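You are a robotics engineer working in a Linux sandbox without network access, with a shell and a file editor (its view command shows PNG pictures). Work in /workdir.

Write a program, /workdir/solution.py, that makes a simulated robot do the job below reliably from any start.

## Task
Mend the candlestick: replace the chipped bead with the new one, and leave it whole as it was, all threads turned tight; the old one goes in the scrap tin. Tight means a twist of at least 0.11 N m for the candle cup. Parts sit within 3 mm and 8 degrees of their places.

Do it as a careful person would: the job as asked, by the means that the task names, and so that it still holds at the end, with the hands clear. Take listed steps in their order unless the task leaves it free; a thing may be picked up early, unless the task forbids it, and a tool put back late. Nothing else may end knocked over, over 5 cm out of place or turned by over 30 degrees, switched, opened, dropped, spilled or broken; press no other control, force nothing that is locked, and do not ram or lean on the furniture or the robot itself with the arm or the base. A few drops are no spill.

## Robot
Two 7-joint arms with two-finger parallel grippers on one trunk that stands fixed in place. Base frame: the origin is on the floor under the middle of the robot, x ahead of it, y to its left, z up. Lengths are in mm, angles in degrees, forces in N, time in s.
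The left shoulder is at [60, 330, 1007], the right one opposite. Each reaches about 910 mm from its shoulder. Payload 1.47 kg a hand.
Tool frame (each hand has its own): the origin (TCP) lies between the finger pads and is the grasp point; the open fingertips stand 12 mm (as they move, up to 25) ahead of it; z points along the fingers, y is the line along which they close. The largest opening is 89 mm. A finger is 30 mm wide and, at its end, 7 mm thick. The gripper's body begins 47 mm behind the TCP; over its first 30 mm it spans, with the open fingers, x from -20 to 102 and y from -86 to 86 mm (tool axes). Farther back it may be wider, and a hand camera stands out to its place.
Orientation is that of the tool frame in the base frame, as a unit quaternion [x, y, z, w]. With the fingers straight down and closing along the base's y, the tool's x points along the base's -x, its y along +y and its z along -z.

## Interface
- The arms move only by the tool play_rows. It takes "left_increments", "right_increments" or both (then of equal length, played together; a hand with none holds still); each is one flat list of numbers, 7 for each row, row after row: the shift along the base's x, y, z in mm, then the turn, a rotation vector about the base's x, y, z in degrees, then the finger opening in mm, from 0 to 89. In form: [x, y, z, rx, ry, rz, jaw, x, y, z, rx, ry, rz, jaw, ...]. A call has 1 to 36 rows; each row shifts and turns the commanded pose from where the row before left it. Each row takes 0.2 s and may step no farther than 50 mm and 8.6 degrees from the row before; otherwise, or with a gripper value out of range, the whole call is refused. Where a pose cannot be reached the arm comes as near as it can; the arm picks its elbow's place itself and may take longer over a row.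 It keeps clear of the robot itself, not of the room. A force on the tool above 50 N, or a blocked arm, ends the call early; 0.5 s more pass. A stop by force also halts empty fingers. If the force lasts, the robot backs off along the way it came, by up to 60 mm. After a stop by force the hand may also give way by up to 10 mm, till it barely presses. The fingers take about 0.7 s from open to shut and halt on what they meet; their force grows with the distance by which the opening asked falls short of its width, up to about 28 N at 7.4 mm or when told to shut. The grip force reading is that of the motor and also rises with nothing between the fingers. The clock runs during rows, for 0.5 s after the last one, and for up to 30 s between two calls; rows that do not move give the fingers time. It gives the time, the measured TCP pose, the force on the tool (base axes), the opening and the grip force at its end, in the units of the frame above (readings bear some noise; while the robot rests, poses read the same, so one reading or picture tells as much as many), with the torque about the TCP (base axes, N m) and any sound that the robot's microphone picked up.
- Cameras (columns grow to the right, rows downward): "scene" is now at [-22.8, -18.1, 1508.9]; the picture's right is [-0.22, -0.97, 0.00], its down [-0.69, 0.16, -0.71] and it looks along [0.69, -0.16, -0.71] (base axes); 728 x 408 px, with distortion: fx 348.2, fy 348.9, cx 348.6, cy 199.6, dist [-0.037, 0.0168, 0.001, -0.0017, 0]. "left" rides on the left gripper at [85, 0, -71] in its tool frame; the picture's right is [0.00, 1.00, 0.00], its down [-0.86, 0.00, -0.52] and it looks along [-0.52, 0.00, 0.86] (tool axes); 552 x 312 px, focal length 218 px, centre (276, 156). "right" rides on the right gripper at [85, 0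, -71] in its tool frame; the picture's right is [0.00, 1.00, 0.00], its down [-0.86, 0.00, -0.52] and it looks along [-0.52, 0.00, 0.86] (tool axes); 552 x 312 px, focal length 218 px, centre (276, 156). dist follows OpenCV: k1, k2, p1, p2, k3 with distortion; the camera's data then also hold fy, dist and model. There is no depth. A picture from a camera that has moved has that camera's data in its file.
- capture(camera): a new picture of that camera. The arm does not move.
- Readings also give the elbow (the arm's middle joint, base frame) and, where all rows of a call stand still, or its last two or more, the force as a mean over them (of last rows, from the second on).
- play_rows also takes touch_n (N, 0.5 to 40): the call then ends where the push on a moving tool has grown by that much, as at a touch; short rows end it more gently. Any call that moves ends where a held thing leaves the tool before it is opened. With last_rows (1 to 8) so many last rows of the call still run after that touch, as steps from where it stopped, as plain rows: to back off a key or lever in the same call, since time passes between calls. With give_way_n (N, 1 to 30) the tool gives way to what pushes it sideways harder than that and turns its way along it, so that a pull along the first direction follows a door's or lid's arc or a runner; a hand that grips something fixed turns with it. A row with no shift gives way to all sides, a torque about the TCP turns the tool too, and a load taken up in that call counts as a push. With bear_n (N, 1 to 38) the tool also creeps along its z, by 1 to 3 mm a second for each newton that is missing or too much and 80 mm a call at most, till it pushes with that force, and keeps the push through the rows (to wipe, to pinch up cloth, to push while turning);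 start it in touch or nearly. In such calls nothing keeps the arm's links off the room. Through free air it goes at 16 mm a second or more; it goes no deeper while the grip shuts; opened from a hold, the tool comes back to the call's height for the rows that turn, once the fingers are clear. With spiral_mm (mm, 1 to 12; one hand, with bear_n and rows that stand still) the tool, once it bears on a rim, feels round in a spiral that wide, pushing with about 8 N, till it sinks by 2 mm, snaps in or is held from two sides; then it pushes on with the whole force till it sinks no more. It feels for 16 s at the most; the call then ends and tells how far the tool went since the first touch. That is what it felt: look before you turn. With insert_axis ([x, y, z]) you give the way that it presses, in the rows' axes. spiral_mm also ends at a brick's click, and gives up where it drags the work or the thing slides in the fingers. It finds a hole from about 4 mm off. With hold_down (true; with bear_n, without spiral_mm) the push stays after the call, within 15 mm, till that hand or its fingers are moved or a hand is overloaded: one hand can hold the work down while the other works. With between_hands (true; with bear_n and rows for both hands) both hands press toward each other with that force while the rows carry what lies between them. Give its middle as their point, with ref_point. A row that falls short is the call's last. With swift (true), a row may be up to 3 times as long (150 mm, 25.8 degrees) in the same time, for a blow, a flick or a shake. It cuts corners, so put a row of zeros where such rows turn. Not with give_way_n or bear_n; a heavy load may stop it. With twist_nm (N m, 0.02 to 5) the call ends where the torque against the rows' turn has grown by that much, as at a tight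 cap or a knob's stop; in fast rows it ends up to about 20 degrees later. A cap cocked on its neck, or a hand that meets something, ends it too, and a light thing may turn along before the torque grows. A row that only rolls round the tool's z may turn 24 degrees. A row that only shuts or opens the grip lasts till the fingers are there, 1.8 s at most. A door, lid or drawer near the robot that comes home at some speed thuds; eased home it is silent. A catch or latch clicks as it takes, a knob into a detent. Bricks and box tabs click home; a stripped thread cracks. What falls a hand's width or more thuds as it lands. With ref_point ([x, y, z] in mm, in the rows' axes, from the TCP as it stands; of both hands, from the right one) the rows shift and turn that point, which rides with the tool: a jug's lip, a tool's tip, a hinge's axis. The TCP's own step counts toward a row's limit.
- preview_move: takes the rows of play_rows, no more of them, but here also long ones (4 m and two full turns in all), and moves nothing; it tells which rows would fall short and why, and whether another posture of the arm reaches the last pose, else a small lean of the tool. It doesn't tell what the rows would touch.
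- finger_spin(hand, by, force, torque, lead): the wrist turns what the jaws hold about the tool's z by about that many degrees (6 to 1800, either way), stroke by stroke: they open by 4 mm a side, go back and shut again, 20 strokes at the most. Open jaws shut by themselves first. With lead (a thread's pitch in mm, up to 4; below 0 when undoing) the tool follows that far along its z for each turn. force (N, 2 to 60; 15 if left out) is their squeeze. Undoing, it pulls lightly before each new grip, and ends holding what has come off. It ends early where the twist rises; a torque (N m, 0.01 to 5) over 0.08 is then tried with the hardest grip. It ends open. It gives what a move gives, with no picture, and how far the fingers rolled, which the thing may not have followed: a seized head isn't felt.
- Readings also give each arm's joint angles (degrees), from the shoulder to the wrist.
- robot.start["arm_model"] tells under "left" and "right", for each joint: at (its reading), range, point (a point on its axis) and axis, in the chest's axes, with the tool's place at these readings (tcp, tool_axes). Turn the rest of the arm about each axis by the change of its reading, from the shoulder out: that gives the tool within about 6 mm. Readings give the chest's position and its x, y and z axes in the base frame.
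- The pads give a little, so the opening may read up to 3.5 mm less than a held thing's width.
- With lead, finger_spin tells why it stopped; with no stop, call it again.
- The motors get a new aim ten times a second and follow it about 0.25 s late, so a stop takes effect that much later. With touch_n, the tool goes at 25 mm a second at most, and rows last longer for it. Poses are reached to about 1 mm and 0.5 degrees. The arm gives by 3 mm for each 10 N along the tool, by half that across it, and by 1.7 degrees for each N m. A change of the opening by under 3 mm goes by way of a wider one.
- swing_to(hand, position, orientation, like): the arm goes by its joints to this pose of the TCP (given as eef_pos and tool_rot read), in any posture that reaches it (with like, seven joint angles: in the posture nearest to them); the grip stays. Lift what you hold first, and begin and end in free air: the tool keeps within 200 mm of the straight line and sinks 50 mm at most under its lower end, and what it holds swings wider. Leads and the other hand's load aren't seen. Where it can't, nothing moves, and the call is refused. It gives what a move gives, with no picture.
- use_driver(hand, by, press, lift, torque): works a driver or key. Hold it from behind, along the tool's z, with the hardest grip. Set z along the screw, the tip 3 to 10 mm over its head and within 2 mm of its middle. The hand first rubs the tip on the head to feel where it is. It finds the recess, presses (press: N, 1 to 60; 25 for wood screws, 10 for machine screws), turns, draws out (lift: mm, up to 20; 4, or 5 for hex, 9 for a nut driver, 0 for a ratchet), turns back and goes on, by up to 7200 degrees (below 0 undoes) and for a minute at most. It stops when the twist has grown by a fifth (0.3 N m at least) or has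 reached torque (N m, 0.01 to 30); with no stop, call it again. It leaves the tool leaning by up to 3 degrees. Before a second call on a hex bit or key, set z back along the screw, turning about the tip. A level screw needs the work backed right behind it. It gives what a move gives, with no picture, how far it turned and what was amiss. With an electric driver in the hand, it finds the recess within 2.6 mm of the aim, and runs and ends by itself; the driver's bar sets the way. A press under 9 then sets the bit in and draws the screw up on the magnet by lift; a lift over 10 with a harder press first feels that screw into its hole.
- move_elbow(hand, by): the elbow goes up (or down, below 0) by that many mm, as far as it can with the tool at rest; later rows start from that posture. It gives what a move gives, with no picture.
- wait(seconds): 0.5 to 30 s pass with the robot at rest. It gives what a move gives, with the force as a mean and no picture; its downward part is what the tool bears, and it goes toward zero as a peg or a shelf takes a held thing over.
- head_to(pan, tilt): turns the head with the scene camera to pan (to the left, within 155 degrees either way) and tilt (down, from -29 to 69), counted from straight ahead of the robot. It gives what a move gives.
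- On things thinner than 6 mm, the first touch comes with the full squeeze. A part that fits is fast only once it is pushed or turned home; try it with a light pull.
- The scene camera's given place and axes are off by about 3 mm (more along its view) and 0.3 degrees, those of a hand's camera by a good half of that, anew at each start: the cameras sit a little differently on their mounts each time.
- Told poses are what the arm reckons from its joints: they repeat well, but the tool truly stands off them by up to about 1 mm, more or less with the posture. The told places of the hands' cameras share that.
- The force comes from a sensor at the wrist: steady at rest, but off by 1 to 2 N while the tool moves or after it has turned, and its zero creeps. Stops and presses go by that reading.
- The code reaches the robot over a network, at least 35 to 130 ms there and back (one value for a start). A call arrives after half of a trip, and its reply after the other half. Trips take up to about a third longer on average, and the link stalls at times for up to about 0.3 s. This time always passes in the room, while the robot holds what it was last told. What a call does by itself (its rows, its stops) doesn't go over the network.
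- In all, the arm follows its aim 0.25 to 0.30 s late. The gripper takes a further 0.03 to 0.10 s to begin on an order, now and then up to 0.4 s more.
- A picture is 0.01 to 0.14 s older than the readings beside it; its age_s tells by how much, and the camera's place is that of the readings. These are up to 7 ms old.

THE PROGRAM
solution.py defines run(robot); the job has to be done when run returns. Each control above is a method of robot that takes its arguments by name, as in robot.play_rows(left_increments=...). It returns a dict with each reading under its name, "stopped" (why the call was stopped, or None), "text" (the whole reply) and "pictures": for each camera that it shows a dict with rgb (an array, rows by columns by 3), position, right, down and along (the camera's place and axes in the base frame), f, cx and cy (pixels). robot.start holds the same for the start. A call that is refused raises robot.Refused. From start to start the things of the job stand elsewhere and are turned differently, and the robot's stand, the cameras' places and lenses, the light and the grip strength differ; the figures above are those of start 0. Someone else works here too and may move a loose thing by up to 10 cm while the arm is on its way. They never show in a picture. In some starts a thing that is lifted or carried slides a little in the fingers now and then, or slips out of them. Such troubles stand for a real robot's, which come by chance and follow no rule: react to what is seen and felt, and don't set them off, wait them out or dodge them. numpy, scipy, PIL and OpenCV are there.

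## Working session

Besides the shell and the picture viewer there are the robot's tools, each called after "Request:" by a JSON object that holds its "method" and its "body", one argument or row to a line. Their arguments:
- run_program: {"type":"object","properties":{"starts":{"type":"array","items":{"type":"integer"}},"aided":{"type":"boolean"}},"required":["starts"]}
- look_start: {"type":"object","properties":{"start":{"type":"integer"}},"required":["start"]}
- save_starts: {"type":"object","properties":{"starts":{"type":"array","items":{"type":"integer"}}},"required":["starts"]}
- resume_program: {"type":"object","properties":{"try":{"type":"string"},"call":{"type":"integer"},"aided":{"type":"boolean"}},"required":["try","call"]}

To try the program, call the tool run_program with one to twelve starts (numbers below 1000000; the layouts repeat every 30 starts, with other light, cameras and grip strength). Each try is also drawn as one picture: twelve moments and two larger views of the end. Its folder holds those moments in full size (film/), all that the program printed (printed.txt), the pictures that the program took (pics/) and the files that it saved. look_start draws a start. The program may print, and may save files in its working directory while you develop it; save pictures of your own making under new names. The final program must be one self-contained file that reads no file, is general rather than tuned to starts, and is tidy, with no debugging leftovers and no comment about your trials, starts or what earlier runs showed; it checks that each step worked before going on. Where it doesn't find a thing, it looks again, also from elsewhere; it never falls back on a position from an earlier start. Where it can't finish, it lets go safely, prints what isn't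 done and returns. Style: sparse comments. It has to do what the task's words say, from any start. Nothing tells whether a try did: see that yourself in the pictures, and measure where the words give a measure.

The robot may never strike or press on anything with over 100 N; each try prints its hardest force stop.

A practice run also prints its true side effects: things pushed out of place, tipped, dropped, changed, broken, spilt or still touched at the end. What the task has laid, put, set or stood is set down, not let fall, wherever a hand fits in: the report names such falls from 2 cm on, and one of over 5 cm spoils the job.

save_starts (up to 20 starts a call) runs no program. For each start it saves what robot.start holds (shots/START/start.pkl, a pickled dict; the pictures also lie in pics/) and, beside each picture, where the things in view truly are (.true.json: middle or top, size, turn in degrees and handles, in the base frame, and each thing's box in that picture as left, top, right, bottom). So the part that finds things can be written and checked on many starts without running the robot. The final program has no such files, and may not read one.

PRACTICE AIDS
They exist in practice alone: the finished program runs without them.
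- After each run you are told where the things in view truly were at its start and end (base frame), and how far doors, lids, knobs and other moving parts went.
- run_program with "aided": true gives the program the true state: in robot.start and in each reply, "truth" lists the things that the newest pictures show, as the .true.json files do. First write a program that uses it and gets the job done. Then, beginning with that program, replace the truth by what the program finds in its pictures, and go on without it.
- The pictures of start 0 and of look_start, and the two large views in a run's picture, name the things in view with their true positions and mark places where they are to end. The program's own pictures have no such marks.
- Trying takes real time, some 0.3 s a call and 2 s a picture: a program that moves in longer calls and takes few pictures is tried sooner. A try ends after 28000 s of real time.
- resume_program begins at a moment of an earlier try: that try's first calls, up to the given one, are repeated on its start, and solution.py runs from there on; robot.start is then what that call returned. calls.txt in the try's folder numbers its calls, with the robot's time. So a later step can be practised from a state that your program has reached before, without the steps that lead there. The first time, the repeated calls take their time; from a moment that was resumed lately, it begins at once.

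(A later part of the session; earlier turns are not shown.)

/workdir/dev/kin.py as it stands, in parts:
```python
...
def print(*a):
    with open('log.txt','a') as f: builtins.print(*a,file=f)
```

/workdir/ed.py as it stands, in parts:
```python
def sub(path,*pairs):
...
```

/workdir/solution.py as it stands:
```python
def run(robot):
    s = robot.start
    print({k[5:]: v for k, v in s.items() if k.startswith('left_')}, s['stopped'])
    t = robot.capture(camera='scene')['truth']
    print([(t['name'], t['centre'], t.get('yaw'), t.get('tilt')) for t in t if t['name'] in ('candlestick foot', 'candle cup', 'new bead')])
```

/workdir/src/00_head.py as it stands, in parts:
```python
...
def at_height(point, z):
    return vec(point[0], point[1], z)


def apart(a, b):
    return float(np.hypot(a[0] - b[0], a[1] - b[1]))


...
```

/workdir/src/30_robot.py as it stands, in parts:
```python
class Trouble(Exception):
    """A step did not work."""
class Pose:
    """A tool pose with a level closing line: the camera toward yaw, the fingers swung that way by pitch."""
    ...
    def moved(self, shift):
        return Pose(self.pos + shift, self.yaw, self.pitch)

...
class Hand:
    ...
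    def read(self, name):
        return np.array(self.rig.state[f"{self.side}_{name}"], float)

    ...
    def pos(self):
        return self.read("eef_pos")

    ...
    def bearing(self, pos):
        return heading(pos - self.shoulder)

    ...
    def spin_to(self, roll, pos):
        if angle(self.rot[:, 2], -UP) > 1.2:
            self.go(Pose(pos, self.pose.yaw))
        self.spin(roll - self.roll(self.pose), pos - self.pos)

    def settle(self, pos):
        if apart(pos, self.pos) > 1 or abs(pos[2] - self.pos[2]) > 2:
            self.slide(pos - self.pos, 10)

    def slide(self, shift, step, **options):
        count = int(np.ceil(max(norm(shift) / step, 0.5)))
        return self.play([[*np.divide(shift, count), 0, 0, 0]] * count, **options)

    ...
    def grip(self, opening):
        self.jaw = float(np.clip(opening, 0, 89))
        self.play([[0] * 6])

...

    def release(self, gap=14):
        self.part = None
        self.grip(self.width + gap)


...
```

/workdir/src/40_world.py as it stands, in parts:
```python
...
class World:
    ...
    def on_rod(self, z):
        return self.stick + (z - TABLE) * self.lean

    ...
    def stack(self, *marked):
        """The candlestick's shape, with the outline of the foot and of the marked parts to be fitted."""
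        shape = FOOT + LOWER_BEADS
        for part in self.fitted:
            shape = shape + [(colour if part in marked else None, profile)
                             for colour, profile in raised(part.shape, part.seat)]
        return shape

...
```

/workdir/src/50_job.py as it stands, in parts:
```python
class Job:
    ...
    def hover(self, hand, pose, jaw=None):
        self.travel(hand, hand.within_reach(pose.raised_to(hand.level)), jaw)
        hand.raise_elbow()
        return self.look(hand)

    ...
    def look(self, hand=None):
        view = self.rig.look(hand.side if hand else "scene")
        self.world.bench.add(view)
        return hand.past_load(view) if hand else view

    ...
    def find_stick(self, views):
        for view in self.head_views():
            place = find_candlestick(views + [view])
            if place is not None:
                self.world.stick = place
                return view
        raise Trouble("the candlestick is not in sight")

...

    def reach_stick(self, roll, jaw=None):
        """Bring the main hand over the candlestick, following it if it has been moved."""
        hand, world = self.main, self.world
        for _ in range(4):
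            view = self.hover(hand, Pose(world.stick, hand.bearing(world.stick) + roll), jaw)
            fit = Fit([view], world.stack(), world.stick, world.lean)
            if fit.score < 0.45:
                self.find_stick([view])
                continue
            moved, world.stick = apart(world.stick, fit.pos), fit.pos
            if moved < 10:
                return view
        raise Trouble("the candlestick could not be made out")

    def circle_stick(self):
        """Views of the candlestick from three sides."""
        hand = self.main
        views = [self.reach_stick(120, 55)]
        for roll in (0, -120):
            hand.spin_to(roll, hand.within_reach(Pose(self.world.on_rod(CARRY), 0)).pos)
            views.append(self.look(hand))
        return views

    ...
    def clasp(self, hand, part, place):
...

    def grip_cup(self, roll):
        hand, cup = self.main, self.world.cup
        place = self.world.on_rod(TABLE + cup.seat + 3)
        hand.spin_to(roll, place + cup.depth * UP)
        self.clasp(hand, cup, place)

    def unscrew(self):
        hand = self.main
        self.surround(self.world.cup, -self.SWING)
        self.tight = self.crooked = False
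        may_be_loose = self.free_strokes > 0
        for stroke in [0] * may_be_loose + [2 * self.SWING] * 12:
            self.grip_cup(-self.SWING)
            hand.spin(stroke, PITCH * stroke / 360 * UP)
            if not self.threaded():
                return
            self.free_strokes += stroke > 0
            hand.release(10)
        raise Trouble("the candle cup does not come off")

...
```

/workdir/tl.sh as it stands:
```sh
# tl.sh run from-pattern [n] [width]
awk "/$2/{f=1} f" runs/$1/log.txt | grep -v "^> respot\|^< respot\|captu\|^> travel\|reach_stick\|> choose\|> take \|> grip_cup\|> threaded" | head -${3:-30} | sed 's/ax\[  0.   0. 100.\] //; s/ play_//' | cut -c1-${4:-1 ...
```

Request:
{"method": "resume_program", "body": {
  "try": "032_start224",
  "call": 114,
  "aided": true
}}

```text
start 224: the program ran to its end; ended at 208 s after 1 calls; force stops 0; side effects: stick bead is still touched; picture: runs/039_start224/film.png
truly, at the start (base frame, mm): candlestick foot middle [522.0, 87.0, 839.0], turned -57.0 degrees; large blue bead middle [522.0, 87.0, 801.0], turned -57.0 degrees; large yellow bead middle [522.0, 87.0, 823.0], turned -57.0 degrees; large red bead middle [522.0, 87.0, 843.0], turned -57.0 degrees; large yellow bead middle [522.0, 87.0, 863.0], turned -57.0 degrees; new bead middle [685.0, 87.0, 775.0], turned 60.0 degrees; brass drip dish middle [522.0, 87.0, 907.0], turned -57.0 degrees; candle cup middle [522.0, 87.0, 929.0], turned -57.0 degrees; chipped bead middle [522.0, 87.0, 885.0], turned -57.0 degrees; stick scrap top [541.0, -79.0, 764.0], turned -84.0 degrees; spare bead tray middle [560.0, 331.0, 766.0], turned -103.0 degrees; scrap tin middle [541.0, -79.0, 774.0], turned -84.0 degrees
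truly, at the end (base frame, mm): candlestick foot middle [522.0, 86.0, 839.0], turned -57.0 degrees; large blue bead middle [522.0, 86.0, 801.0], turned -57.0 degrees; large yellow bead middle [522.0, 86.0, 823.0], turned -57.0 degrees; large red bead middle [522.0, 86.0, 843.0], turned -57.0 degrees; large yellow bead middle [522.0, 86.0, 863.0], turned -57.0 degrees; new bead middle [522.0, 86.0, 913.0], turned -14.0 degrees; brass drip dish middle [649.0, 0.0, 767.0], turned 1.0 degrees; candle cup middle [624.0, 174.0, 779.0], turned 46.0 degrees; chipped bead middle [538.0, -85.0, 779.0], turned -24.0 degrees; stick scrap top [541.0, -79.0, 764.0], turned -84.0 degrees; scrap tin middle [541.0, -79.0, 774.0], turned -84.0 degrees; spare bead tray middle [560.0, 331.0, 766.0], turned -103.0 degrees; polished cabochon stone middle [725.0, -120.0, 765.0], turned -90.0 degrees; polished cabochon stone middle [750.0, -160.0, 765.0], turned -90.0 degrees; small flowered vase middle [749.0, 353.0, 789.0], turned -150.0 degrees; round medallion blank middle [720.0, -205.0, 762.0], turned -90.0 degrees
{'eef_pos': [522.2, 85.9, 922.9], 'tool_rot': [0.971, -0.239, 0.007, -0.001], 'wrist_force': [-0.5, 0.4, -0.3], 'ft_torque': [-0.02, -0.06, 0.0], 'grip_width': 39.6, 'grasp_force': 28.6, 'joint angles': [15.9, 12.1, 12.9, 109.9, -3.6, 57.5, 2.8], 'elbow': [164.1, 288.0, 1283.1]} stopped in row 4 (left hand): the force on the tool changed by as much as was asked; the commanded pose now lies on the row's line, as far along as the tool got
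[('candlestick foot', [522.0, 86.0, 839.0], -57.0, 0), ('new bead', [522.0, 86.0, 913.0], -14.0, 6), ('candle cup', [624.0, 174.0, 779.0], 46.0, 0)]
```

```bash
cd /workdir; sh tl.sh 033_start224 "> slip_on" 14 220
```

```text
> slip_on new bead
> find_rod new bead 0.01
107 194.4 l n7 d[ 0. 0. 199.8 -0. ] j0 -> [684.3 85.9 987.2] [45. -0.4 -0. ] F[-0.5 -0.3 -0.1] T0.0 w40.0 <new 685 87 975 60 0>
108 197.1 l n10 d[-161. -1.3 -0.2 -72.9] j0 -> [524.1 84.7 987.5] [-28.1 0. 0. ] F[0.3 -0.1 -0.4] T-0.01 w40.0 <new 524 84 975 -14 0>
   fit 1 Fit([524.5  84.2 974.7] ax[  0.6  -0.3 100. ] s0.88) 
   fit 1 Fit([524.5  84.2 974.7] ax[  0.6  -0.3 100. ] s0.88) 
   fit 1 Fit([524.4  84.6 960.8] ax[  0.6  -0.3 100. ] s0.07) 
   fit 1 Fit([522.7  84.9 760. ] ax[ -0.1  -0.1 100. ] s1.00) 
110 199.0 l n5 d[-1.9 0.3 -29.3 -0. ] j0 -> [522.3 84.7 957.9] [-28. -0.4 0.2] F[0.0 0.0 -0.7] T0.0 w40.0 <new 522 85 946 -14 0>
111 202.8 l n17 d[ 0. 0. -19.5 0. ] j0 touch=4 -> [522.2 85.1 944.0] [-28. -0.4 0.2] F[-0.2 0.2 0.0] T0.01 w40.0 !TOUCH 16 <new 522 85 932 -13 0>
112 203.8 l n11 d[ 0. 0. -43.8 0. ] j0 touch=8 give_=1 -> [522.3 84.4 944.4] [-28. -0.5 0.2] F[-0.1 0.2 -0.3] T-0.01 w39.6 !TOUCH 3 <new 523 84 932 -14 3>
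113 209.1 l n23 d[ 0. 0. -44.2 0. ] j0 touch=8 give_=1 -> [521.9 85.4 899.6] [-28. 0.1 -0. ] F[0.4 0.0 -0.4] T0.0 w39.6 <new 522 86 888 -14 3> SLID new [0.3 -0.5 12.2 0.4]->[-0.2 -0.6 11.6 2.9]
114 210.8 l n11 d[ 0. 0. -16.4 0. ] j0 touch=5 -> [522.1 85.5 897.2] [-28. 0. 0.] F[0.0 0.1 0.0] T0.01 w39.6 !TOUCH 6 <new 522 86 885 -14 3>
115 212.1 l n10 d[ 0. 0. -14. 0.] j0 touch=5 -> [522.3 85.4 897.1] [-28. 0. 0.] F[-0.3 0.2 0.7] T0.0 w39.6 !TOUCH 4 <new 522 85 885 -14 3>
```

```bash
cd /workdir; cat > t11.py <<'E'
import glob,re,sys,numpy as np
num=lambda s:np.array([float(x) for x in re.findall(r'-?\d+\.?\d*(?:e[-+]\d+)?',s)])
from collections import Counter
C=Counter()
for d in sorted(glob.glob('runs/02[0-9]*/log.txt')+glob.glob('runs/03[03]*/log.txt')):
    T=open(d).read()
    for m in re.finditer(r'> slip_on (\w+) \w+\n(.*?)(?=\n> (?:take|empty_hands|seek) ?|\Z)',T,re.S):
        s=[]; lastdab=None
        for l in m[2].split('\n'):
            k=re.match(r'(\d+) (\S+) play_ ([lr]) n(\d+) d(\[.*?\]) j(\d+) (.*?)-> (\[.*?\])',l)
            if 'RAISED' in l: s.append('RAISED'); break
            if not k or 'touch' not in k[7]: continue
            t='TOUCH' in l; z=num(k[8])[2]; tr=re.search(r'<(?:new|dish) \S+ \S+ (\S+) \S+ (\S+)>',l)
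            dab='touch=4' in k[7]
            if dab: lastdab=t
            s.append(f"{'D' if dab else 'f'}{z:.0f}{'!' if t else ''}"+(f"({tr[1]},{tr[2]})" if tr else ''))
        C[m[1],lastdab]+=1
        if lastdab or sum(x[0]=='D' for x in s)>2: print(d[5:-8],m[1],' '.join(s)[:190])
print(C)
E
python t11.py
```

```text
020_start1 drip D940!(925,1) D940!(924,1) f927(912,1) f923!(907,1) f923!(907,1)
020_start12 new D947!(932,0) f903(888,0) f900!(885,0) f900!
020_start14 new D943!(931,1) f900(889,0) f897!(885,0) f897!
020_start14 drip D941!(925,1) D943!(926,0) D936(919,0) f927(910,0) f924!(907,0) f924!
020_start16 drip D942!(924,0) f931(912,1) f926!(907,1) f926!
020_start19 new D944!(932,1) f900(888,1) f897!(885,1) f897!
020_start23 new D942!(928,0) f903(889,0) f899(885,0) RAISED
020_start23 new D947!(932,1) f904(888,1) f900!(885,1) f900!
020_start23 drip D943!(924,0) f930(910,0) f926!(907,0) f926!
020_start24 new D943!(931,1) f901(889,1) f897!(885,1) f897!
021_start25 drip D940!(885,0) f928(912,0) f924!(885,0) f924!
021_start42 new D943!(931,1) f901(889,1) f897!(885,1) f897!
021_start42 drip D940!(924,1) f926(910,1) f923!(907,1) f923!(907,1)
021_start51 new D950!(934,1) D950!(934,2) D945!(928,2) f903(886,1) f902!(885,1) f902!
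022_start60 new D945!(932,1) f900(888,1) f898!(885,1) f898!(885,1)
022_start61 new D945!(932,1) f901(888,1) f898!(885,1) f898!
022_start67 drip D943!(924,0) D945!(926,1) D937(919,0) f926(907,0) f926! f926!(907,0)
022_start70 new D948!(932,0) f947!(931,0) f906(890,0) f901!(885,0) f901!
023_start62 new D944!(932,2) f900(888,2) f897!(885,2) f897!(885,2)
023_start70 new D948!(932,1) D950!(934,1) D942(926,1) f905(889,2) f901!(885,2) f901!(885,1)
023_start73 drip D941!(925,0) D942!(926,0) D941!(925,1) D942!(926,0) D939!(923,0) f930(913,0) f927!(911,0) f924!(907,0) f924!
024_start73 new D946!(932,0) D945!(932,0) f902(889,0) f899!(885,0) f899!
024_start73 drip D944!(925,0) D943!(924,0) D945!(926,0) D944!(926,0) D943!(925,0) D945!(926,1) D944!(925,1) D944!(925,0) D938(919,0) f928(910,0) f926!(885,0) f926!
024_start77 drip D942!(925,1) D943!(926,0) D936(919,0) f927(910,1) f924!(907,0) f924!
024_start79 new D944!(932,1) f944!(932,1) f900(888,1) f897!(885,1) f897!
024_start79 drip D941!(925,1) f927(911,8) f923!(908,1) f923!
025_start100 new D948! D948! D949! D948! D942 f904 f901! f901!
025_start101 new D944! f900 f897! f897!
025_start101 drip D943! D945! D936 f927 f926! f926!
025_start103 drip D941! f940! f928 f924! f924!
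025_start104 new D945! D945! D939 f902 f898! f898!
025_start104 drip D942! f942! f928 f925! f925!
025_start105 new D943! f901 f897! f897!
025_start106 new D944! D943! f900 f897! f897!
025_start107 drip D941! D941! D941! D942! D935 f927 f924! f924!
025_start111 new D950! D952! D950! f950! f903 f903! f903!
026_start81 new D946!(932,1) D949!(934,0) D946!(931,1) f904(888,0) f900!(885,0) f900!
026_start81 drip D943!(925,0) f942!(924,3) f930(911,3) f926!(908,3) f926!(908,3)
029_start124 new D944!(932,1) f944!(931,1) f900(887,1) f898!(885,1) f898!
029_start125 drip D939!(924,4) f926(911,4) f923!(908,4) f923!
029_start128 drip D942!(925,0) D942!(925,1) D936(919,0) f928(911,1) f924!(907,0) f924!
030_start160 new D950!(932,1) D951!(934,1) D944(927,1) f903(886,1) f902!(885,1) f902!(885,1)
030_start175 new D943!(931,2) f901(889,2) f897!(885,1) f897!
030_start180 new D943!(931,0) f900(888,0) f897!(885,0) f897!
030_start180 drip D942!(923,1) f930(912,1) f925!(907,0) f926!(907,1)
033_start222 new D945!(932,1) f925!(912,6) f918!(905,4) f906(893,4) f898!(885,4) f898!
033_start222 drip D940!(924,0) f940!(925,2) f925(910,2) f923!(908,2) f923!
033_start224 new D944!(932,0) f944!(932,3) f900(888,3) f897!(885,3) f897!(885,3)
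Counter({('drip', False): 64, ('new', False): 49, ('new', True): 24, ('new', None): 15, ('drip', True): 13, ('drip', None): 10})
```

```bash
cd /workdir; cat > _e.py <<'E'
from ed import sub
sub('50_job.py',
("    def reach_stick(","    def circle_stick("),
'''    def follow_stick(self, view):
        """Note where the candlestick stands; tell whether the view shows it near its last place."""
        fit = Fit([view], self.world.stack(), self.world.stick, self.world.lean)
        if fit.score > 0.45:
            self.world.stick = fit.pos
        return fit.score > 0.45

    def reach_stick(self, roll, jaw=None):
        """Bring the main hand over the candlestick, following it if it has been moved."""
        hand = self.main
        for _ in range(4):
            place = self.world.stick
            view = self.hover(hand, Pose(place, hand.bearing(place) + roll), jaw)
            if not self.follow_stick(view):
                self.find_stick([view])
            elif apart(place, self.world.stick) < 10:
                return view
        raise Trouble("the candlestick could not be made out")

''',
("    def grip_cup(","    def unscrew("),
'''    def grip_cup(self, roll):
        """Roll the open fingers back around the cup, centre them on it anew, and shut them."""
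        hand, world, cup = self.main, self.world, self.world.cup
        z = TABLE + cup.seat + 3
        hand.spin_to(roll, at_height(hand.pos, z + cup.depth))
        self.follow_stick(self.look(hand))
        hand.settle(world.on_rod(z) + cup.depth * UP)
        self.clasp(hand, cup, world.on_rod(z))

''')
sub('30_robot.py',
'''        if apart(pos, self.pos) > 1 or abs(pos[2] - self.pos[2]) > 2:
            self.slide(pos - self.pos, 10)
''','''        for slack in (1, 1.4, 1.8):
            if apart(pos, self.pos) > slack or abs(pos[2] - self.pos[2]) > slack + 1:
                self.slide(pos - self.pos, 10)
''',
'''    def release(self, gap=14):
        self.part = None
        self.grip(self.width + gap)''','''    def release(self, gap=14):
        self.part = None
        self.grip(self.width + gap)''')
E
cat ed.py; python _e.py; sed -i 's/hand.release(10)/hand.release(20)/' src/50_job.py; sed -n '/def follow_stick/,/def measure/p' src/50_job.py; sh build.sh
```

```text
def sub(path,*pairs):
    path='/workdir/src/'+path if '/' not in path else path
    s=open(path).read()
    for a,b in zip(pairs[::2],pairs[1::2]):
        if isinstance(a,tuple):
            i=s.index(a[0]); j=s.index(a[1],i+1) if a[1] else len(s); s=s[:i]+b+s[j:]
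        else:
            assert s.count(a)==1,(s.count(a),a); s=s.replace(a,b)
    open(path,'w').write(s)
    def follow_stick(self, view):
        """Note where the candlestick stands; tell whether the view shows it near its last place."""
        fit = Fit([view], self.world.stack(), self.world.stick, self.world.lean)
        if fit.score > 0.45:
            self.world.stick = fit.pos
        return fit.score > 0.45

    def reach_stick(self, roll, jaw=None):
        """Bring the main hand over the candlestick, following it if it has been moved."""
        hand = self.main
        for _ in range(4):
            place = self.world.stick
            view = self.hover(hand, Pose(place, hand.bearing(place) + roll), jaw)
            if not self.follow_stick(view):
                self.find_stick([view])
            elif apart(place, self.world.stick) < 10:
                return view
        raise Trouble("the candlestick could not be made out")

    def circle_stick(self):
        """Views of the candlestick from three sides."""
        hand = self.main
        views = [self.reach_stick(120, 55)]
        for roll in (0, -120):
            hand.spin_to(roll, hand.within_reach(Pose(self.world.on_rod(CARRY), 0)).pos)
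            views.append(self.look(hand))
        return views

    def measure(self):
```

Request:
{"method": "run_program", "body": {
  "starts": [222,175,180,221],
  "aided": true
}}

```text
start 222: the program ran to its end; ended at 397 s after 230 calls; force stops 0; side effects: none; picture: runs/040_start222/film.png
truly, at the start (base frame, mm): candlestick foot middle [567.0, 104.0, 839.0], turned -86.0 degrees; large blue bead middle [567.0, 104.0, 801.0], turned -86.0 degrees; large yellow bead middle [567.0, 104.0, 823.0], turned -86.0 degrees; large red bead middle [567.0, 104.0, 843.0], turned -86.0 degrees; large yellow bead middle [567.0, 104.0, 863.0], turned -86.0 degrees; new bead middle [743.0, 91.0, 775.0], turned -56.0 degrees; brass drip dish middle [567.0, 104.0, 907.0], turned -86.0 degrees; candle cup middle [567.0, 104.0, 929.0], turned -86.0 degrees; chipped bead middle [567.0, 104.0, 885.0], turned -86.0 degrees; stick scrap top [560.0, -95.0, 764.0], turned -102.0 degrees; scrap tin middle [560.0, -95.0, 774.0], turned -102.0 degrees; spare bead tray middle [515.0, 265.0, 766.0], turned -90.0 degrees
truly, at the end (base frame, mm): candlestick foot middle [566.0, 107.0, 839.0], turned -85.0 degrees; large blue bead middle [566.0, 107.0, 801.0], turned -85.0 degrees; large yellow bead middle [566.0, 107.0, 823.0], turned -85.0 degrees; large red bead middle [566.0, 107.0, 843.0], turned -85.0 degrees; large yellow bead middle [566.0, 107.0, 863.0], turned -86.0 degrees; new bead middle [566.0, 106.0, 885.0], turned -68.0 degrees; brass drip dish middle [566.0, 106.0, 907.0], turned -101.0 degrees; candle cup middle [566.0, 107.0, 929.0], turned 103.0 degrees; chipped bead middle [562.0, -94.0, 779.0], turned -72.0 degrees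; stick scrap top [560.0, -95.0, 764.0], turned -102.0 degrees; spare bead tray middle [515.0, 265.0, 766.0], turned -90.0 degrees; candlestick leaflet middle [565.0, 579.0, 893.0], turned -88.0 degrees; small flowered vase middle [749.0, 303.0, 789.0], turned -150.0 degrees; kitchen scale tare button middle [729.0, -475.0, 779.0], slid to -0.0 (shut 0.0, open 2.0)
truly, parts that move: tape measure rewind button slides from 0 (shut) to 1 (open) mm: -0 at the start, -0 to -0 on the way, -0 at the end; kitchen scale tare button slides from 0 (shut) to 2 (open) mm: -0 at the start, -0 to -0 on the way, -0 at the end

start 175: the program ran to its end; ended at 396 s after 232 calls; force stops 0; side effects: none; picture: runs/040_start175/film.png
truly, at the start (base frame, mm): candlestick foot middle [649.0, 54.0, 839.0], turned -63.0 degrees; large blue bead middle [649.0, 54.0, 801.0], turned -63.0 degrees; large yellow bead middle [649.0, 54.0, 823.0], turned -63.0 degrees; large red bead middle [649.0, 54.0, 843.0], turned -63.0 degrees; large yellow bead middle [649.0, 54.0, 863.0], turned -63.0 degrees; new bead middle [778.0, 161.0, 775.0], turned -44.0 degrees; brass drip dish middle [649.0, 54.0, 907.0], turned -63.0 degrees; candle cup middle [649.0, 54.0, 929.0], turned -63.0 degrees; chipped bead middle [649.0, 54.0, 885.0], turned -63.0 degrees; stick scrap top [627.0, -127.0, 764.0], turned -89.0 degrees; scrap tin middle [627.0, -127.0, 774.0], turned -89.0 degrees
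truly, at the end (base frame, mm): candlestick foot middle [647.0, 57.0, 839.0], turned -65.0 degrees; large blue bead middle [647.0, 57.0, 801.0], turned -65.0 degrees; large yellow bead middle [647.0, 57.0, 823.0], turned -65.0 degrees; large red bead middle [647.0, 57.0, 843.0], turned -65.0 degrees; large yellow bead middle [647.0, 57.0, 863.0], turned -65.0 degrees; new bead middle [647.0, 56.0, 885.0], turned -43.0 degrees; brass drip dish middle [647.0, 56.0, 907.0], turned -67.0 degrees; candle cup middle [647.0, 57.0, 929.0], turned 137.0 degrees; chipped bead middle [630.0, -131.0, 779.0], turned -37.0 degrees; stick scrap top [627.0, -127.0, 764.0], turned -89.0 degrees; spare bead tray middle [621.0, 294.0, 766.0], turned -91.0 degrees; candlestick leaflet middle [656.0, 602.0, 893.0], turned -93.0 degrees
truly, parts that move: tape measure rewind button slides from 0 (shut) to 1 (open) mm: -0 at the start, -0 to -0 on the way, -0 at the end; packing drawer slides from 0 (shut) to 320 (open) mm: 0 at the start, 0 to 0 on the way, 0 at the end

start 180: the program ran to its end; ended at 439 s after 245 calls; force stops 0; side effects: none; picture: runs/040_start180/film.png
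truly, at the start (base frame, mm): candlestick foot middle [691.0, -62.0, 839.0], turned -129.0 degrees; large blue bead middle [691.0, -62.0, 801.0], turned -129.0 degrees; large yellow bead middle [691.0, -62.0, 823.0], turned -129.0 degrees; large red bead middle [691.0, -62.0, 843.0], turned -129.0 degrees; large yellow bead middle [691.0, -62.0, 863.0], turned -129.0 degrees; new bead middle [701.0, 72.0, 775.0], turned 107.0 degrees; brass drip dish middle [691.0, -62.0, 907.0], turned -129.0 degrees; candle cup middle [691.0, -62.0, 929.0], turned -129.0 degrees; chipped bead middle [691.0, -62.0, 885.0], turned -129.0 degrees; stick scrap top [648.0, -217.0, 764.0], turned -88.0 degrees; scrap tin middle [648.0, -217.0, 774.0], turned -88.0 degrees; spare bead tray middle [661.0, 174.0, 766.0], turned -90.0 degrees
truly, at the end (base frame, mm): candlestick foot middle [691.0, -62.0, 839.0], turned -130.0 degrees; large blue bead middle [691.0, -62.0, 801.0], turned -130.0 degrees; large yellow bead middle [691.0, -62.0, 823.0], turned -130.0 degrees; large red bead middle [691.0, -62.0, 843.0], turned -130.0 degrees; large yellow bead middle [691.0, -62.0, 863.0], turned -130.0 degrees; new bead middle [690.0, -61.0, 885.0], turned 161.0 degrees; brass drip dish middle [691.0, -62.0, 907.0], turned 80.0 degrees; candle cup middle [691.0, -62.0, 929.0], turned 53.0 degrees; chipped bead middle [649.0, -222.0, 779.0], turned -144.0 degrees; stick scrap top [648.0, -217.0, 764.0], turned -88.0 degrees; candlestick leaflet middle [664.0, 460.0, 893.0], turned -88.0 degrees; scrap tin middle [648.0, -217.0, 774.0], turned -88.0 degrees; spare bead tray middle [661.0, 174.0, 766.0], turned -90.0 degrees
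truly, parts that move: tape measure rewind button slides from 0 (shut) to 1 (open) mm: -0 at the start, -0 to -0 on the way, -0 at the end; packing drawer slides from 0 (shut) to 320 (open) mm: 0 at the start, 0 to 0 on the way, 0 at the end

start 221: the program ran to its end; ended at 377 s after 216 calls; force stops 0; side effects: none; picture: runs/040_start221/film.png
truly, at the start (base frame, mm): candlestick foot middle [504.0, 95.0, 839.0], turned -117.0 degrees; large blue bead middle [504.0, 95.0, 801.0], turned -117.0 degrees; large yellow bead middle [504.0, 95.0, 823.0], turned -117.0 degrees; large red bead middle [504.0, 95.0, 843.0], turned -117.0 degrees; large yellow bead middle [504.0, 95.0, 863.0], turned -117.0 degrees; new bead middle [590.0, 241.0, 775.0], turned -108.0 degrees; brass drip dish middle [504.0, 95.0, 907.0], turned -117.0 degrees; candle cup middle [504.0, 95.0, 929.0], turned -117.0 degrees; chipped bead middle [504.0, 95.0, 885.0], turned -117.0 degrees; stick scrap top [486.0, -122.0, 764.0], turned -100.0 degrees; spare bead tray middle [471.0, 266.0, 766.0], turned -87.0 degrees; scrap tin middle [486.0, -122.0, 774.0], turned -100.0 degrees; candlestick leaflet middle [520.0, 580.0, 893.0], turned -90.0 degrees; small flowered vase middle [699.0, 303.0, 789.0], turned -150.0 degrees
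truly, at the end (base frame, mm): candlestick foot middle [504.0, 96.0, 839.0], turned -118.0 degrees; large blue bead middle [505.0, 96.0, 801.0], turned -118.0 degrees; large yellow bead middle [505.0, 96.0, 823.0], turned -118.0 degrees; large red bead middle [505.0, 96.0, 843.0], turned -118.0 degrees; large yellow bead middle [505.0, 96.0, 863.0], turned -118.0 degrees; new bead middle [505.0, 97.0, 885.0], turned -122.0 degrees; brass drip dish middle [505.0, 97.0, 907.0], turned -119.0 degrees; candle cup middle [504.0, 96.0, 929.0], turned 78.0 degrees; chipped bead middle [494.0, -122.0, 779.0], turned -101.0 degrees; stick scrap top [486.0, -122.0, 764.0], turned -100.0 degrees; spare bead tray middle [471.0, 266.0, 766.0], turned -87.0 degrees; candlestick leaflet middle [520.0, 580.0, 893.0], turned -90.0 degrees; small flowered vase middle [699.0, 303.0, 789.0], turned -150.0 degrees; kitchen scale tare button middle [679.0, -475.0, 779.0], slid to -0.0 (shut 0.0, open 2.0); tape measure rewind button middle [752.0, 334.0, 802.0], slid to -0.0 (shut 0.0, open 1.0); small glue tube middle [707.0, 366.0, 771.0], turned -49.0 degrees
truly, parts that move: tape measure rewind button slides from 0 (shut) to 1 (open) mm: -0 at the start, -0 to -0 on the way, -0 at the end; kitchen scale tare button slides from 0 (shut) to 2 (open) mm: -0 at the start, -0 to -0 on the way, -0 at the end; packing drawer slides from 0 (shut) to 320 (open) mm: 0 at the start, 0 to 0 on the way, 0 at the end
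```

```bash
cd /workdir; cat > t12.py <<'E'
import glob,re,sys,numpy as np
np.set_printoptions(precision=1,suppress=True,linewidth=200)
num=lambda s:np.array([float(x) for x in re.findall(r'-?\d+\.?\d*(?:e[-+]\d+)?',s)])
for d in sorted(glob.glob(f'runs/{sys.argv[1]}*/log.txt')):
    T=open(d).read(); print(d)
    for m in re.finditer(r'> grip_cup (\S+)\n(.*?j0 .*?\n.*?\n)',T,re.S):
        f=re.search(r'Fit\((\[.*?\]).*? s(\S+)\)',m[2])
        P=re.findall(r'j(\d+) .*?-> (\[.*?\]) \[.*?\] F(\[.*?\])',m[2])
        print(f'  {m[1]:>4} fit',num(f[1])[:2],f[2],'n',len(P)-3,'open',num(P[0][1])[:2],num(P[-3][1]),'F',num(P[-2][2])[:2],'end',num(P[-1][1])[:2],num(P[-1][2])[:2],*re.findall(r'<foot (.*?)>',m[2])[-1:])
E
python t12.py 040
```

```text
runs/040_start175/log.txt
  -150 fit [649.7  56.8] 0.90 n 1 open [648.4  55.4] [650.1  56.4 948.5] F [ 1.5 -2.8] end [650.   54.6] [ 1.2 -3.8] 649 55 840 -63 0
  -150 fit [649.6  57.4] 0.86 n 1 open [649.5  55.5] [650.5  58.3 947. ] F [ 2. -3.] end [650.   55.5] [ 1.3 -4.1] 649 55 840 -63 0
  -150 fit [648.9  56.7] 0.90 n 1 open [650.7  58.2] [648.1  57.  947.9] F [ 2.  -1.7] end [648.6  56.5] [ 0.3 -1.8]
  -150 fit [649.2  57.1] 0.86 n 0 open [648.9  57.3] [648.9  57.3 947.8] F [ 1.4 -2.2] end [649.   56.1] [ 0.7 -1.7]
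  -150 fit [649.   57.2] 0.86 n 0 open [648.7  56.7] [648.7  56.7 947.2] F [ 1.5 -1.8] end [648.7  56.3] [ 1.3 -2.5]
  -150 fit [649.   57.4] 0.85 n 0 open [648.6  57.1] [648.6  57.1 949.4] F [ 1.9 -2. ] end [648.8  56.4] [ 1.1 -2.3]
  -150 fit [649.1  57.5] 0.86 n 0 open [649.   57.7] [649.   57.7 948.4] F [ 2.1 -2. ] end [649.   56.1] [ 2.5 -2. ]
  -150 fit [649.1  58.8] 0.86 n 1 open [648.2  56.4] [649.4  59.6 947.7] F [ 1.9 -3.2] end [649.1  57.2] [ 1.1 -3.6] 648 56 840 -63 1
   150 fit [649.   57.6] 0.81 n 1 open [650.1  58.8] [648.5  56.8 948.7] F [-0.6 -0.3] end [648.5  56.3] [-2.1 -0.4]
   150 fit [649.4  57.7] 0.78 n 1 open [648.3  56.6] [649.5  57.6 947.8] F [-2.2 -1. ] end [649.3  56.5] [-1.4 -1.6]
   150 fit [649.   57.8] 0.71 n 0 open [649.9  57.6] [649.9  57.6 948.9] F [-3.   0.1] end [649.3  57.2] [-2.5 -1.6] 649 56 840 -63 0
   150 fit [649.1  58.1] 0.80 n 1 open [650.4  58.1] [648.9  58.2 947.4] F [-2.5 -1.4] end [647.9  56.9] [-1.5 -1.6]
   150 fit [649.   58.7] 0.71 n 0 open [649.2  58.7] [649.2  58.7 947.2] F [-1.8 -0.9] end [647.8  57.3] [-3.1 -0.8] 648 57 840 -64 0
   150 fit [648.2  58.3] 0.69 n 1 open [649.3  58.6] [648.1  57.7 947.8] F [-1.4  0. ] end [647.5  57.2] [-1.9 -2. ] 648 56 839 -65 0
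    40 fit [648.1  57.4] 0.99 n 1 open [647.2  57. ] [648.7  58.5 948.4] F [ 1.  -2.6] end [648.2  56.4] [-2.4 -0.1] 647 56 839 -65 0
    40 fit [648.   57.7] 0.99 n 1 open [646.8  56.4] [647.8  58.4 948. ] F [ 1.2 -2.6] end [648.2  57.1] [ 1.  -0.5]
    40 fit [647.4  57.7] 1.00 n 0 open [647.9  57.7] [647.9  57.7 947.5] F [-0.1 -0.2] end [648.1  57.4] [0.2 0. ]
runs/040_start180/log.txt
  -150 fit [690.7 -62.7] 0.91 n 0 open [690.6 -62.6] [690.6 -62.6 947.6] F [-0.2  0. ] end [690.5 -62.4] [-1.1 -1.2]
  -150 fit [690.7 -62.3] 0.95 n 2 open [691.2 -64.2] [690.5 -61.9 948.1] F [-0.2  0.2] end [690.7 -62.5] [ 0.1 -1.2] 691 -62 839 -129 0
  -150 fit [690.5 -62.4] 0.86 n 0 open [690.4 -61.9] [690.4 -61.9 948.6] F [2.1 1.8] end [690.9 -62.5] [ 1.2 -0.2]
  -150 fit [690.5 -62.6] 0.86 n 0 open [690.5 -62. ] [690.5 -62.  947.2] F [1.2 0.4] end [690.9 -62.4] [ 2.1 -0.5] 690 -62 839 -129 0
  -150 fit [690.7 -62.4] 0.94 n 1 open [690.2 -61.6] [691.  -63.  947.4] F [-2.3  1.3] end [690.4 -62.5] [-1.7  0.7] 691 -62 839 -129 0
  -150 fit [691.  -62.9] 0.90 n 0 open [690.7 -62.5] [690.7 -62.5 947.3] F [-1.3  1. ] end [690.4 -62.7] [-1.9  0.4]
  -150 fit [690.8 -63. ] 0.97 n 0 open [691.3 -62.1] [691.3 -62.1 948.5] F [-1.4  0.9] end [691.  -62.7] [-0.4  0.5]
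  -150 fit [691.1 -63. ] 0.90 n 0 open [691.1 -63. ] [691.1 -63.  947.6] F [-1.5  1.2] end [690.6 -63.2] [-0.1  1.1]
   150 fit [690.8 -62.4] 0.95 n 1 open [690.8 -65. ] [690.9 -62.  948.4] F [-1.5 -2.8] end [691.  -62.4] [-2.5 -1.6]
   150 fit [690.8 -62.8] 0.98 n 1 open [690.7 -61.5] [690.6 -63.  948. ] F [1.8 1. ] end [691.  -62.3] [0.6 3.2]
   150 fit [690.8 -62.7] 0.97 n 1 open [691.6 -63.6] [690.4 -63.  948. ] F [0.  0.2] end [690.7 -62.7] [-1.7 -1.7]
   150 fit [690.9 -62.7] 0.98 n 1 open [690.  -62.5] [691.5 -63.  947.9] F [0.2 0. ] end [691.2 -62. ] [0.1 2.6]
   150 fit [690.5 -62.5] 0.98 n 0 open [691.3 -62.6] [691.3 -62.6 947.8] F [ 0.4 -0.1] end [691.3 -61.8] [-1.1  0.8] 691 -62 839 -130 0
   150 fit [690.6 -62.1] 0.97 n 0 open [691.3 -62.4] [691.3 -62.4 947.9] F [0.5 0.8] end [691.1 -61.8] [0.6 3.3] 691 -62 839 -130 0
    40 fit [690.6 -62.1] 0.93 n 0 open [691.3 -62.1] [691.3 -62.1 948. ] F [-3.2  2.3] end [690.8 -62.1] [-3.  -1.1]
    40 fit [690.7 -62.2] 0.95 n 1 open [691. -62.] [691.2 -61.8 949. ] F [-0.8  0. ] end [690.6 -61.9] [-0.5  0.1]
    40 fit [690.7 -62.3] 0.90 n 0 open [690.5 -61.6] [690.5 -61.6 947.8] F [-0.5 -0.3] end [690.3 -62.3] [-0.3 -0.5]
runs/040_start221/log.txt
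  -150 fit [504.1  95.6] 0.95 n 0 open [504.1  95.5] [504.1  95.5 947.3] F [ 0.1 -1.1] end [504.   94.6] [-0.4 -2.5] 504 95 839 -116 0
  -150 fit [504.3  95.7] 0.85 n 0 open [504.5  95.6] [504.5  95.6 948.4] F [ 1.3 -2.7] end [503.9  94.7] [-0.8 -3.1] 504 95 839 -117 0
  -150 fit [504.2  95.6] 0.85 n 0 open [504.9  95.5] [504.9  95.5 947.6] F [ 0.6 -0.8] end [504.   94.5] [-1.5 -2. ]
  -150 fit [504.4  95.7] 0.97 n 0 open [504.3  95.6] [504.3  95.6 947.1] F [ 1. -2.] end [504.2  94.9] [-0.9 -2.9]
  -150 fit [504.3  95.6] 0.85 n 0 open [504.3  95.9] [504.3  95.9 948.2] F [ 0.6 -1.4] end [503.8  95. ] [ 0.6 -2.7] 504 95 839 -116 0
  -150 fit [504.5  95.6] 0.83 n 0 open [504.3  95.2] [504.3  95.2 948.2] F [ 0.8 -1.2] end [504.1  95. ] [ 0.2 -2.7]
  -150 fit [504.3  96. ] 0.85 n 0 open [504.4  95.2] [504.4  95.2 948. ] F [ 0.7 -0.5] end [504.1  94.5] [ 1.1 -2.8]
  -150 fit [504.4  95.9] 0.87 n 0 open [503.8  95.4] [503.8  95.4 948.2] F [ 0.9 -1.3] end [504.1  95.1] [ 0.1 -0.8]
   150 fit [504.4  95.6] 0.75 n 0 open [504.2  95.7] [504.2  95.7 948.1] F [-3.1  0.3] end [503.6  95.5] [-2.5 -0.7] 504 96 839 -117 0
   150 fit [504.   95.7] 0.73 n 0 open [504.6  96. ] [504.6  96.  947.7] F [-2.4 -1.2] end [504.1  95.6] [-2.4 -0.9] 505 96 839 -117 0
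   150 fit [504.4  95.5] 0.73 n 0 open [504.4  95.7] [504.4  95.7 948.3] F [-2.4 -1.1] end [504.6  95.7] [ 0.2 -0.7] 505 96 839 -117 0
   150 fit [504.6  95.9] 0.78 n 0 open [504.8  95.6] [504.8  95.6 948.1] F [-1.8 -1. ] end [504.3  95.8] [-2.1 -0.7]
   150 fit [504.4  96.3] 0.71 n 0 open [504.2  96.1] [504.2  96.1 947.6] F [-1.2 -0.6] end [503.8  95.8] [-2.2 -0.2]
   150 fit [504.4  95.8] 0.80 n 0 open [504.4  95.7] [504.4  95.7 948. ] F [-0.3 -0.1] end [504.2  95.8] [ 0.8 -0.4]
    40 fit [504.4  96.4] 1.00 n 0 open [504.2  95.9] [504.2  95.9 947.7] F [-0.8  0.5] end [504.2  95.3] [-2.2  1. ]
    40 fit [503.9  96.6] 1.00 n 1 open [502.6  96.5] [503.7  96.5 948.3] F [ 0.3 -2.2] end [504.1  95.6] [-0.4 -0.4] 504 96 839 -118 0
    40 fit [504.2  96.3] 1.00 n 0 open [504.1  95.9] [504.1  95.9 948.1] F [-0.4  0.4] end [504.5  95.7] [-0.9  0.3] 504 96 839 -118 0
runs/040_start222/log.txt
  -150 fit [565.4 105.2] 0.91 n 1 open [564.9 105.4] [566.3 105.4 948.7] F [ 1.1 -2.6] end [566.6 105.2] [-1.  -1.4]
  -150 fit [565.4 105.3] 0.98 n 0 open [566.6 105.6] [566.6 105.6 948.8] F [ 0.8 -1.5] end [566.8 104.9] [ 0.4 -1.2]
  -150 fit [564.5 104.8] 0.98 n 1 open [566.8 106.1] [564.5 103.7 947.9] F [2.6 1.4] end [565.7 106. ] [1.9 2.5] 567 105 839 -86 0
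  -150 fit [564.5 105.9] 0.93 n 1 open [565.2 103.8] [565.1 106.5 947.5] F [ 1.6 -1.7] end [565.4 107.6] [2.  1.8] 566 106 839 -84 0
  -150 fit [565.2 107.3] 0.85 n 1 open [564.9 105.8] [565.9 107.1 947.5] F [ 0.8 -1.9] end [566.1 106.8] [ 0.2 -3. ]
  -150 fit [565.1 107.7] 0.91 n 0 open [565.9 107.1] [565.9 107.1 949. ] F [ 1.3 -1.9] end [566.2 106.9] [ 0.3 -2.8]
  -150 fit [564.6 107.7] 0.93 n 1 open [565.9 106.7] [565.9 108.2 948. ] F [ 1.5 -1.9] end [565.8 107.5] [ 2.4 -2.2] 566 107 839 -84 0
  -150 fit [564.7 108.3] 0.86 n 0 open [564.8 107.8] [564.8 107.8 948.3] F [ 1.6 -1.8] end [565.2 108.5] [ 0.1 -0.4]
   150 fit [565.7 108.1] 0.81 n 0 open [566.3 108. ] [566.3 108.  948.3] F [-1.6 -0.9] end [565.3 107. ] [-1.9 -1.4] 566 107 839 -84 0
   150 fit [564.9 107.6] 0.95 n 0 open [566.3 107.6] [566.3 107.6 948.4] F [-0.7 -0.5] end [565.7 107. ] [-1.1 -1.8]
   150 fit [565.  108.3] 0.95 n 0 open [566.7 108.2] [566.7 108.2 947.3] F [-2.3 -1.1] end [565.7 106.9] [-1.5 -1.8]
   150 fit [565.1 108.1] 0.93 n 0 open [566.1 107.7] [566.1 107.7 947.4] F [-0.8 -0.1] end [565.7 107.1] [-1.8 -1.3]
   150 fit [565.1 108.5] 0.86 n 0 open [566.  107.6] [566.  107.6 948.6] F [-1.1 -0.8] end [565.9 107. ] [-1.3 -1.7] 566 107 839 -85 0
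   150 fit [565.2 107.7] 0.95 n 0 open [566.6 108.2] [566.6 108.2 946.9] F [-2. -1.] end [565.9 107.2] [-1.6 -1.6]
    40 fit [565.  107.8] 0.99 n 0 open [566.4 107.8] [566.4 107.8 948.5] F [ 0.7 -1.8] end [566.2 106.9] [ 0.  -0.3]
    40 fit [565.4 108. ] 1.00 n 1 open [564.5 106.7] [565.7 108.  948.4] F [ 0.6 -1.7] end [566.6 107.1] [ 0.4 -1. ]
    40 fit [564.8 108.1] 1.00 n 1 open [566.3 106.7] [565.9 108.6 948. ] F [ 1.6 -2.2] end [566.6 107.3] [ 0.4 -0.3]
```

```bash
cd /workdir; cat > _e.py <<'E'
from ed import sub
sub('50_job.py',
("    def follow_stick(","    def reach_stick("),
'''    def follow_stick(self, view, slack=0.0):
        """Tell whether the view shows the candlestick near its last place, and note a shift beyond the slack."""
        fit = Fit([view], self.world.stack(), self.world.stick, self.world.lean)
        found = fit.score > 0.45
        if found and apart(fit.pos, self.world.stick) > slack:
            self.world.stick = fit.pos
        return found

''',
"self.follow_stick(self.look(hand))","self.follow_stick(self.look(hand), 2.5)")
E
python _e.py; cat src/*.py > solution.py; awk 'length>120' solution.py; python -m py_compile solution.py; cp solution.py /tmp/final_041.py
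```

```text
(no output)
```

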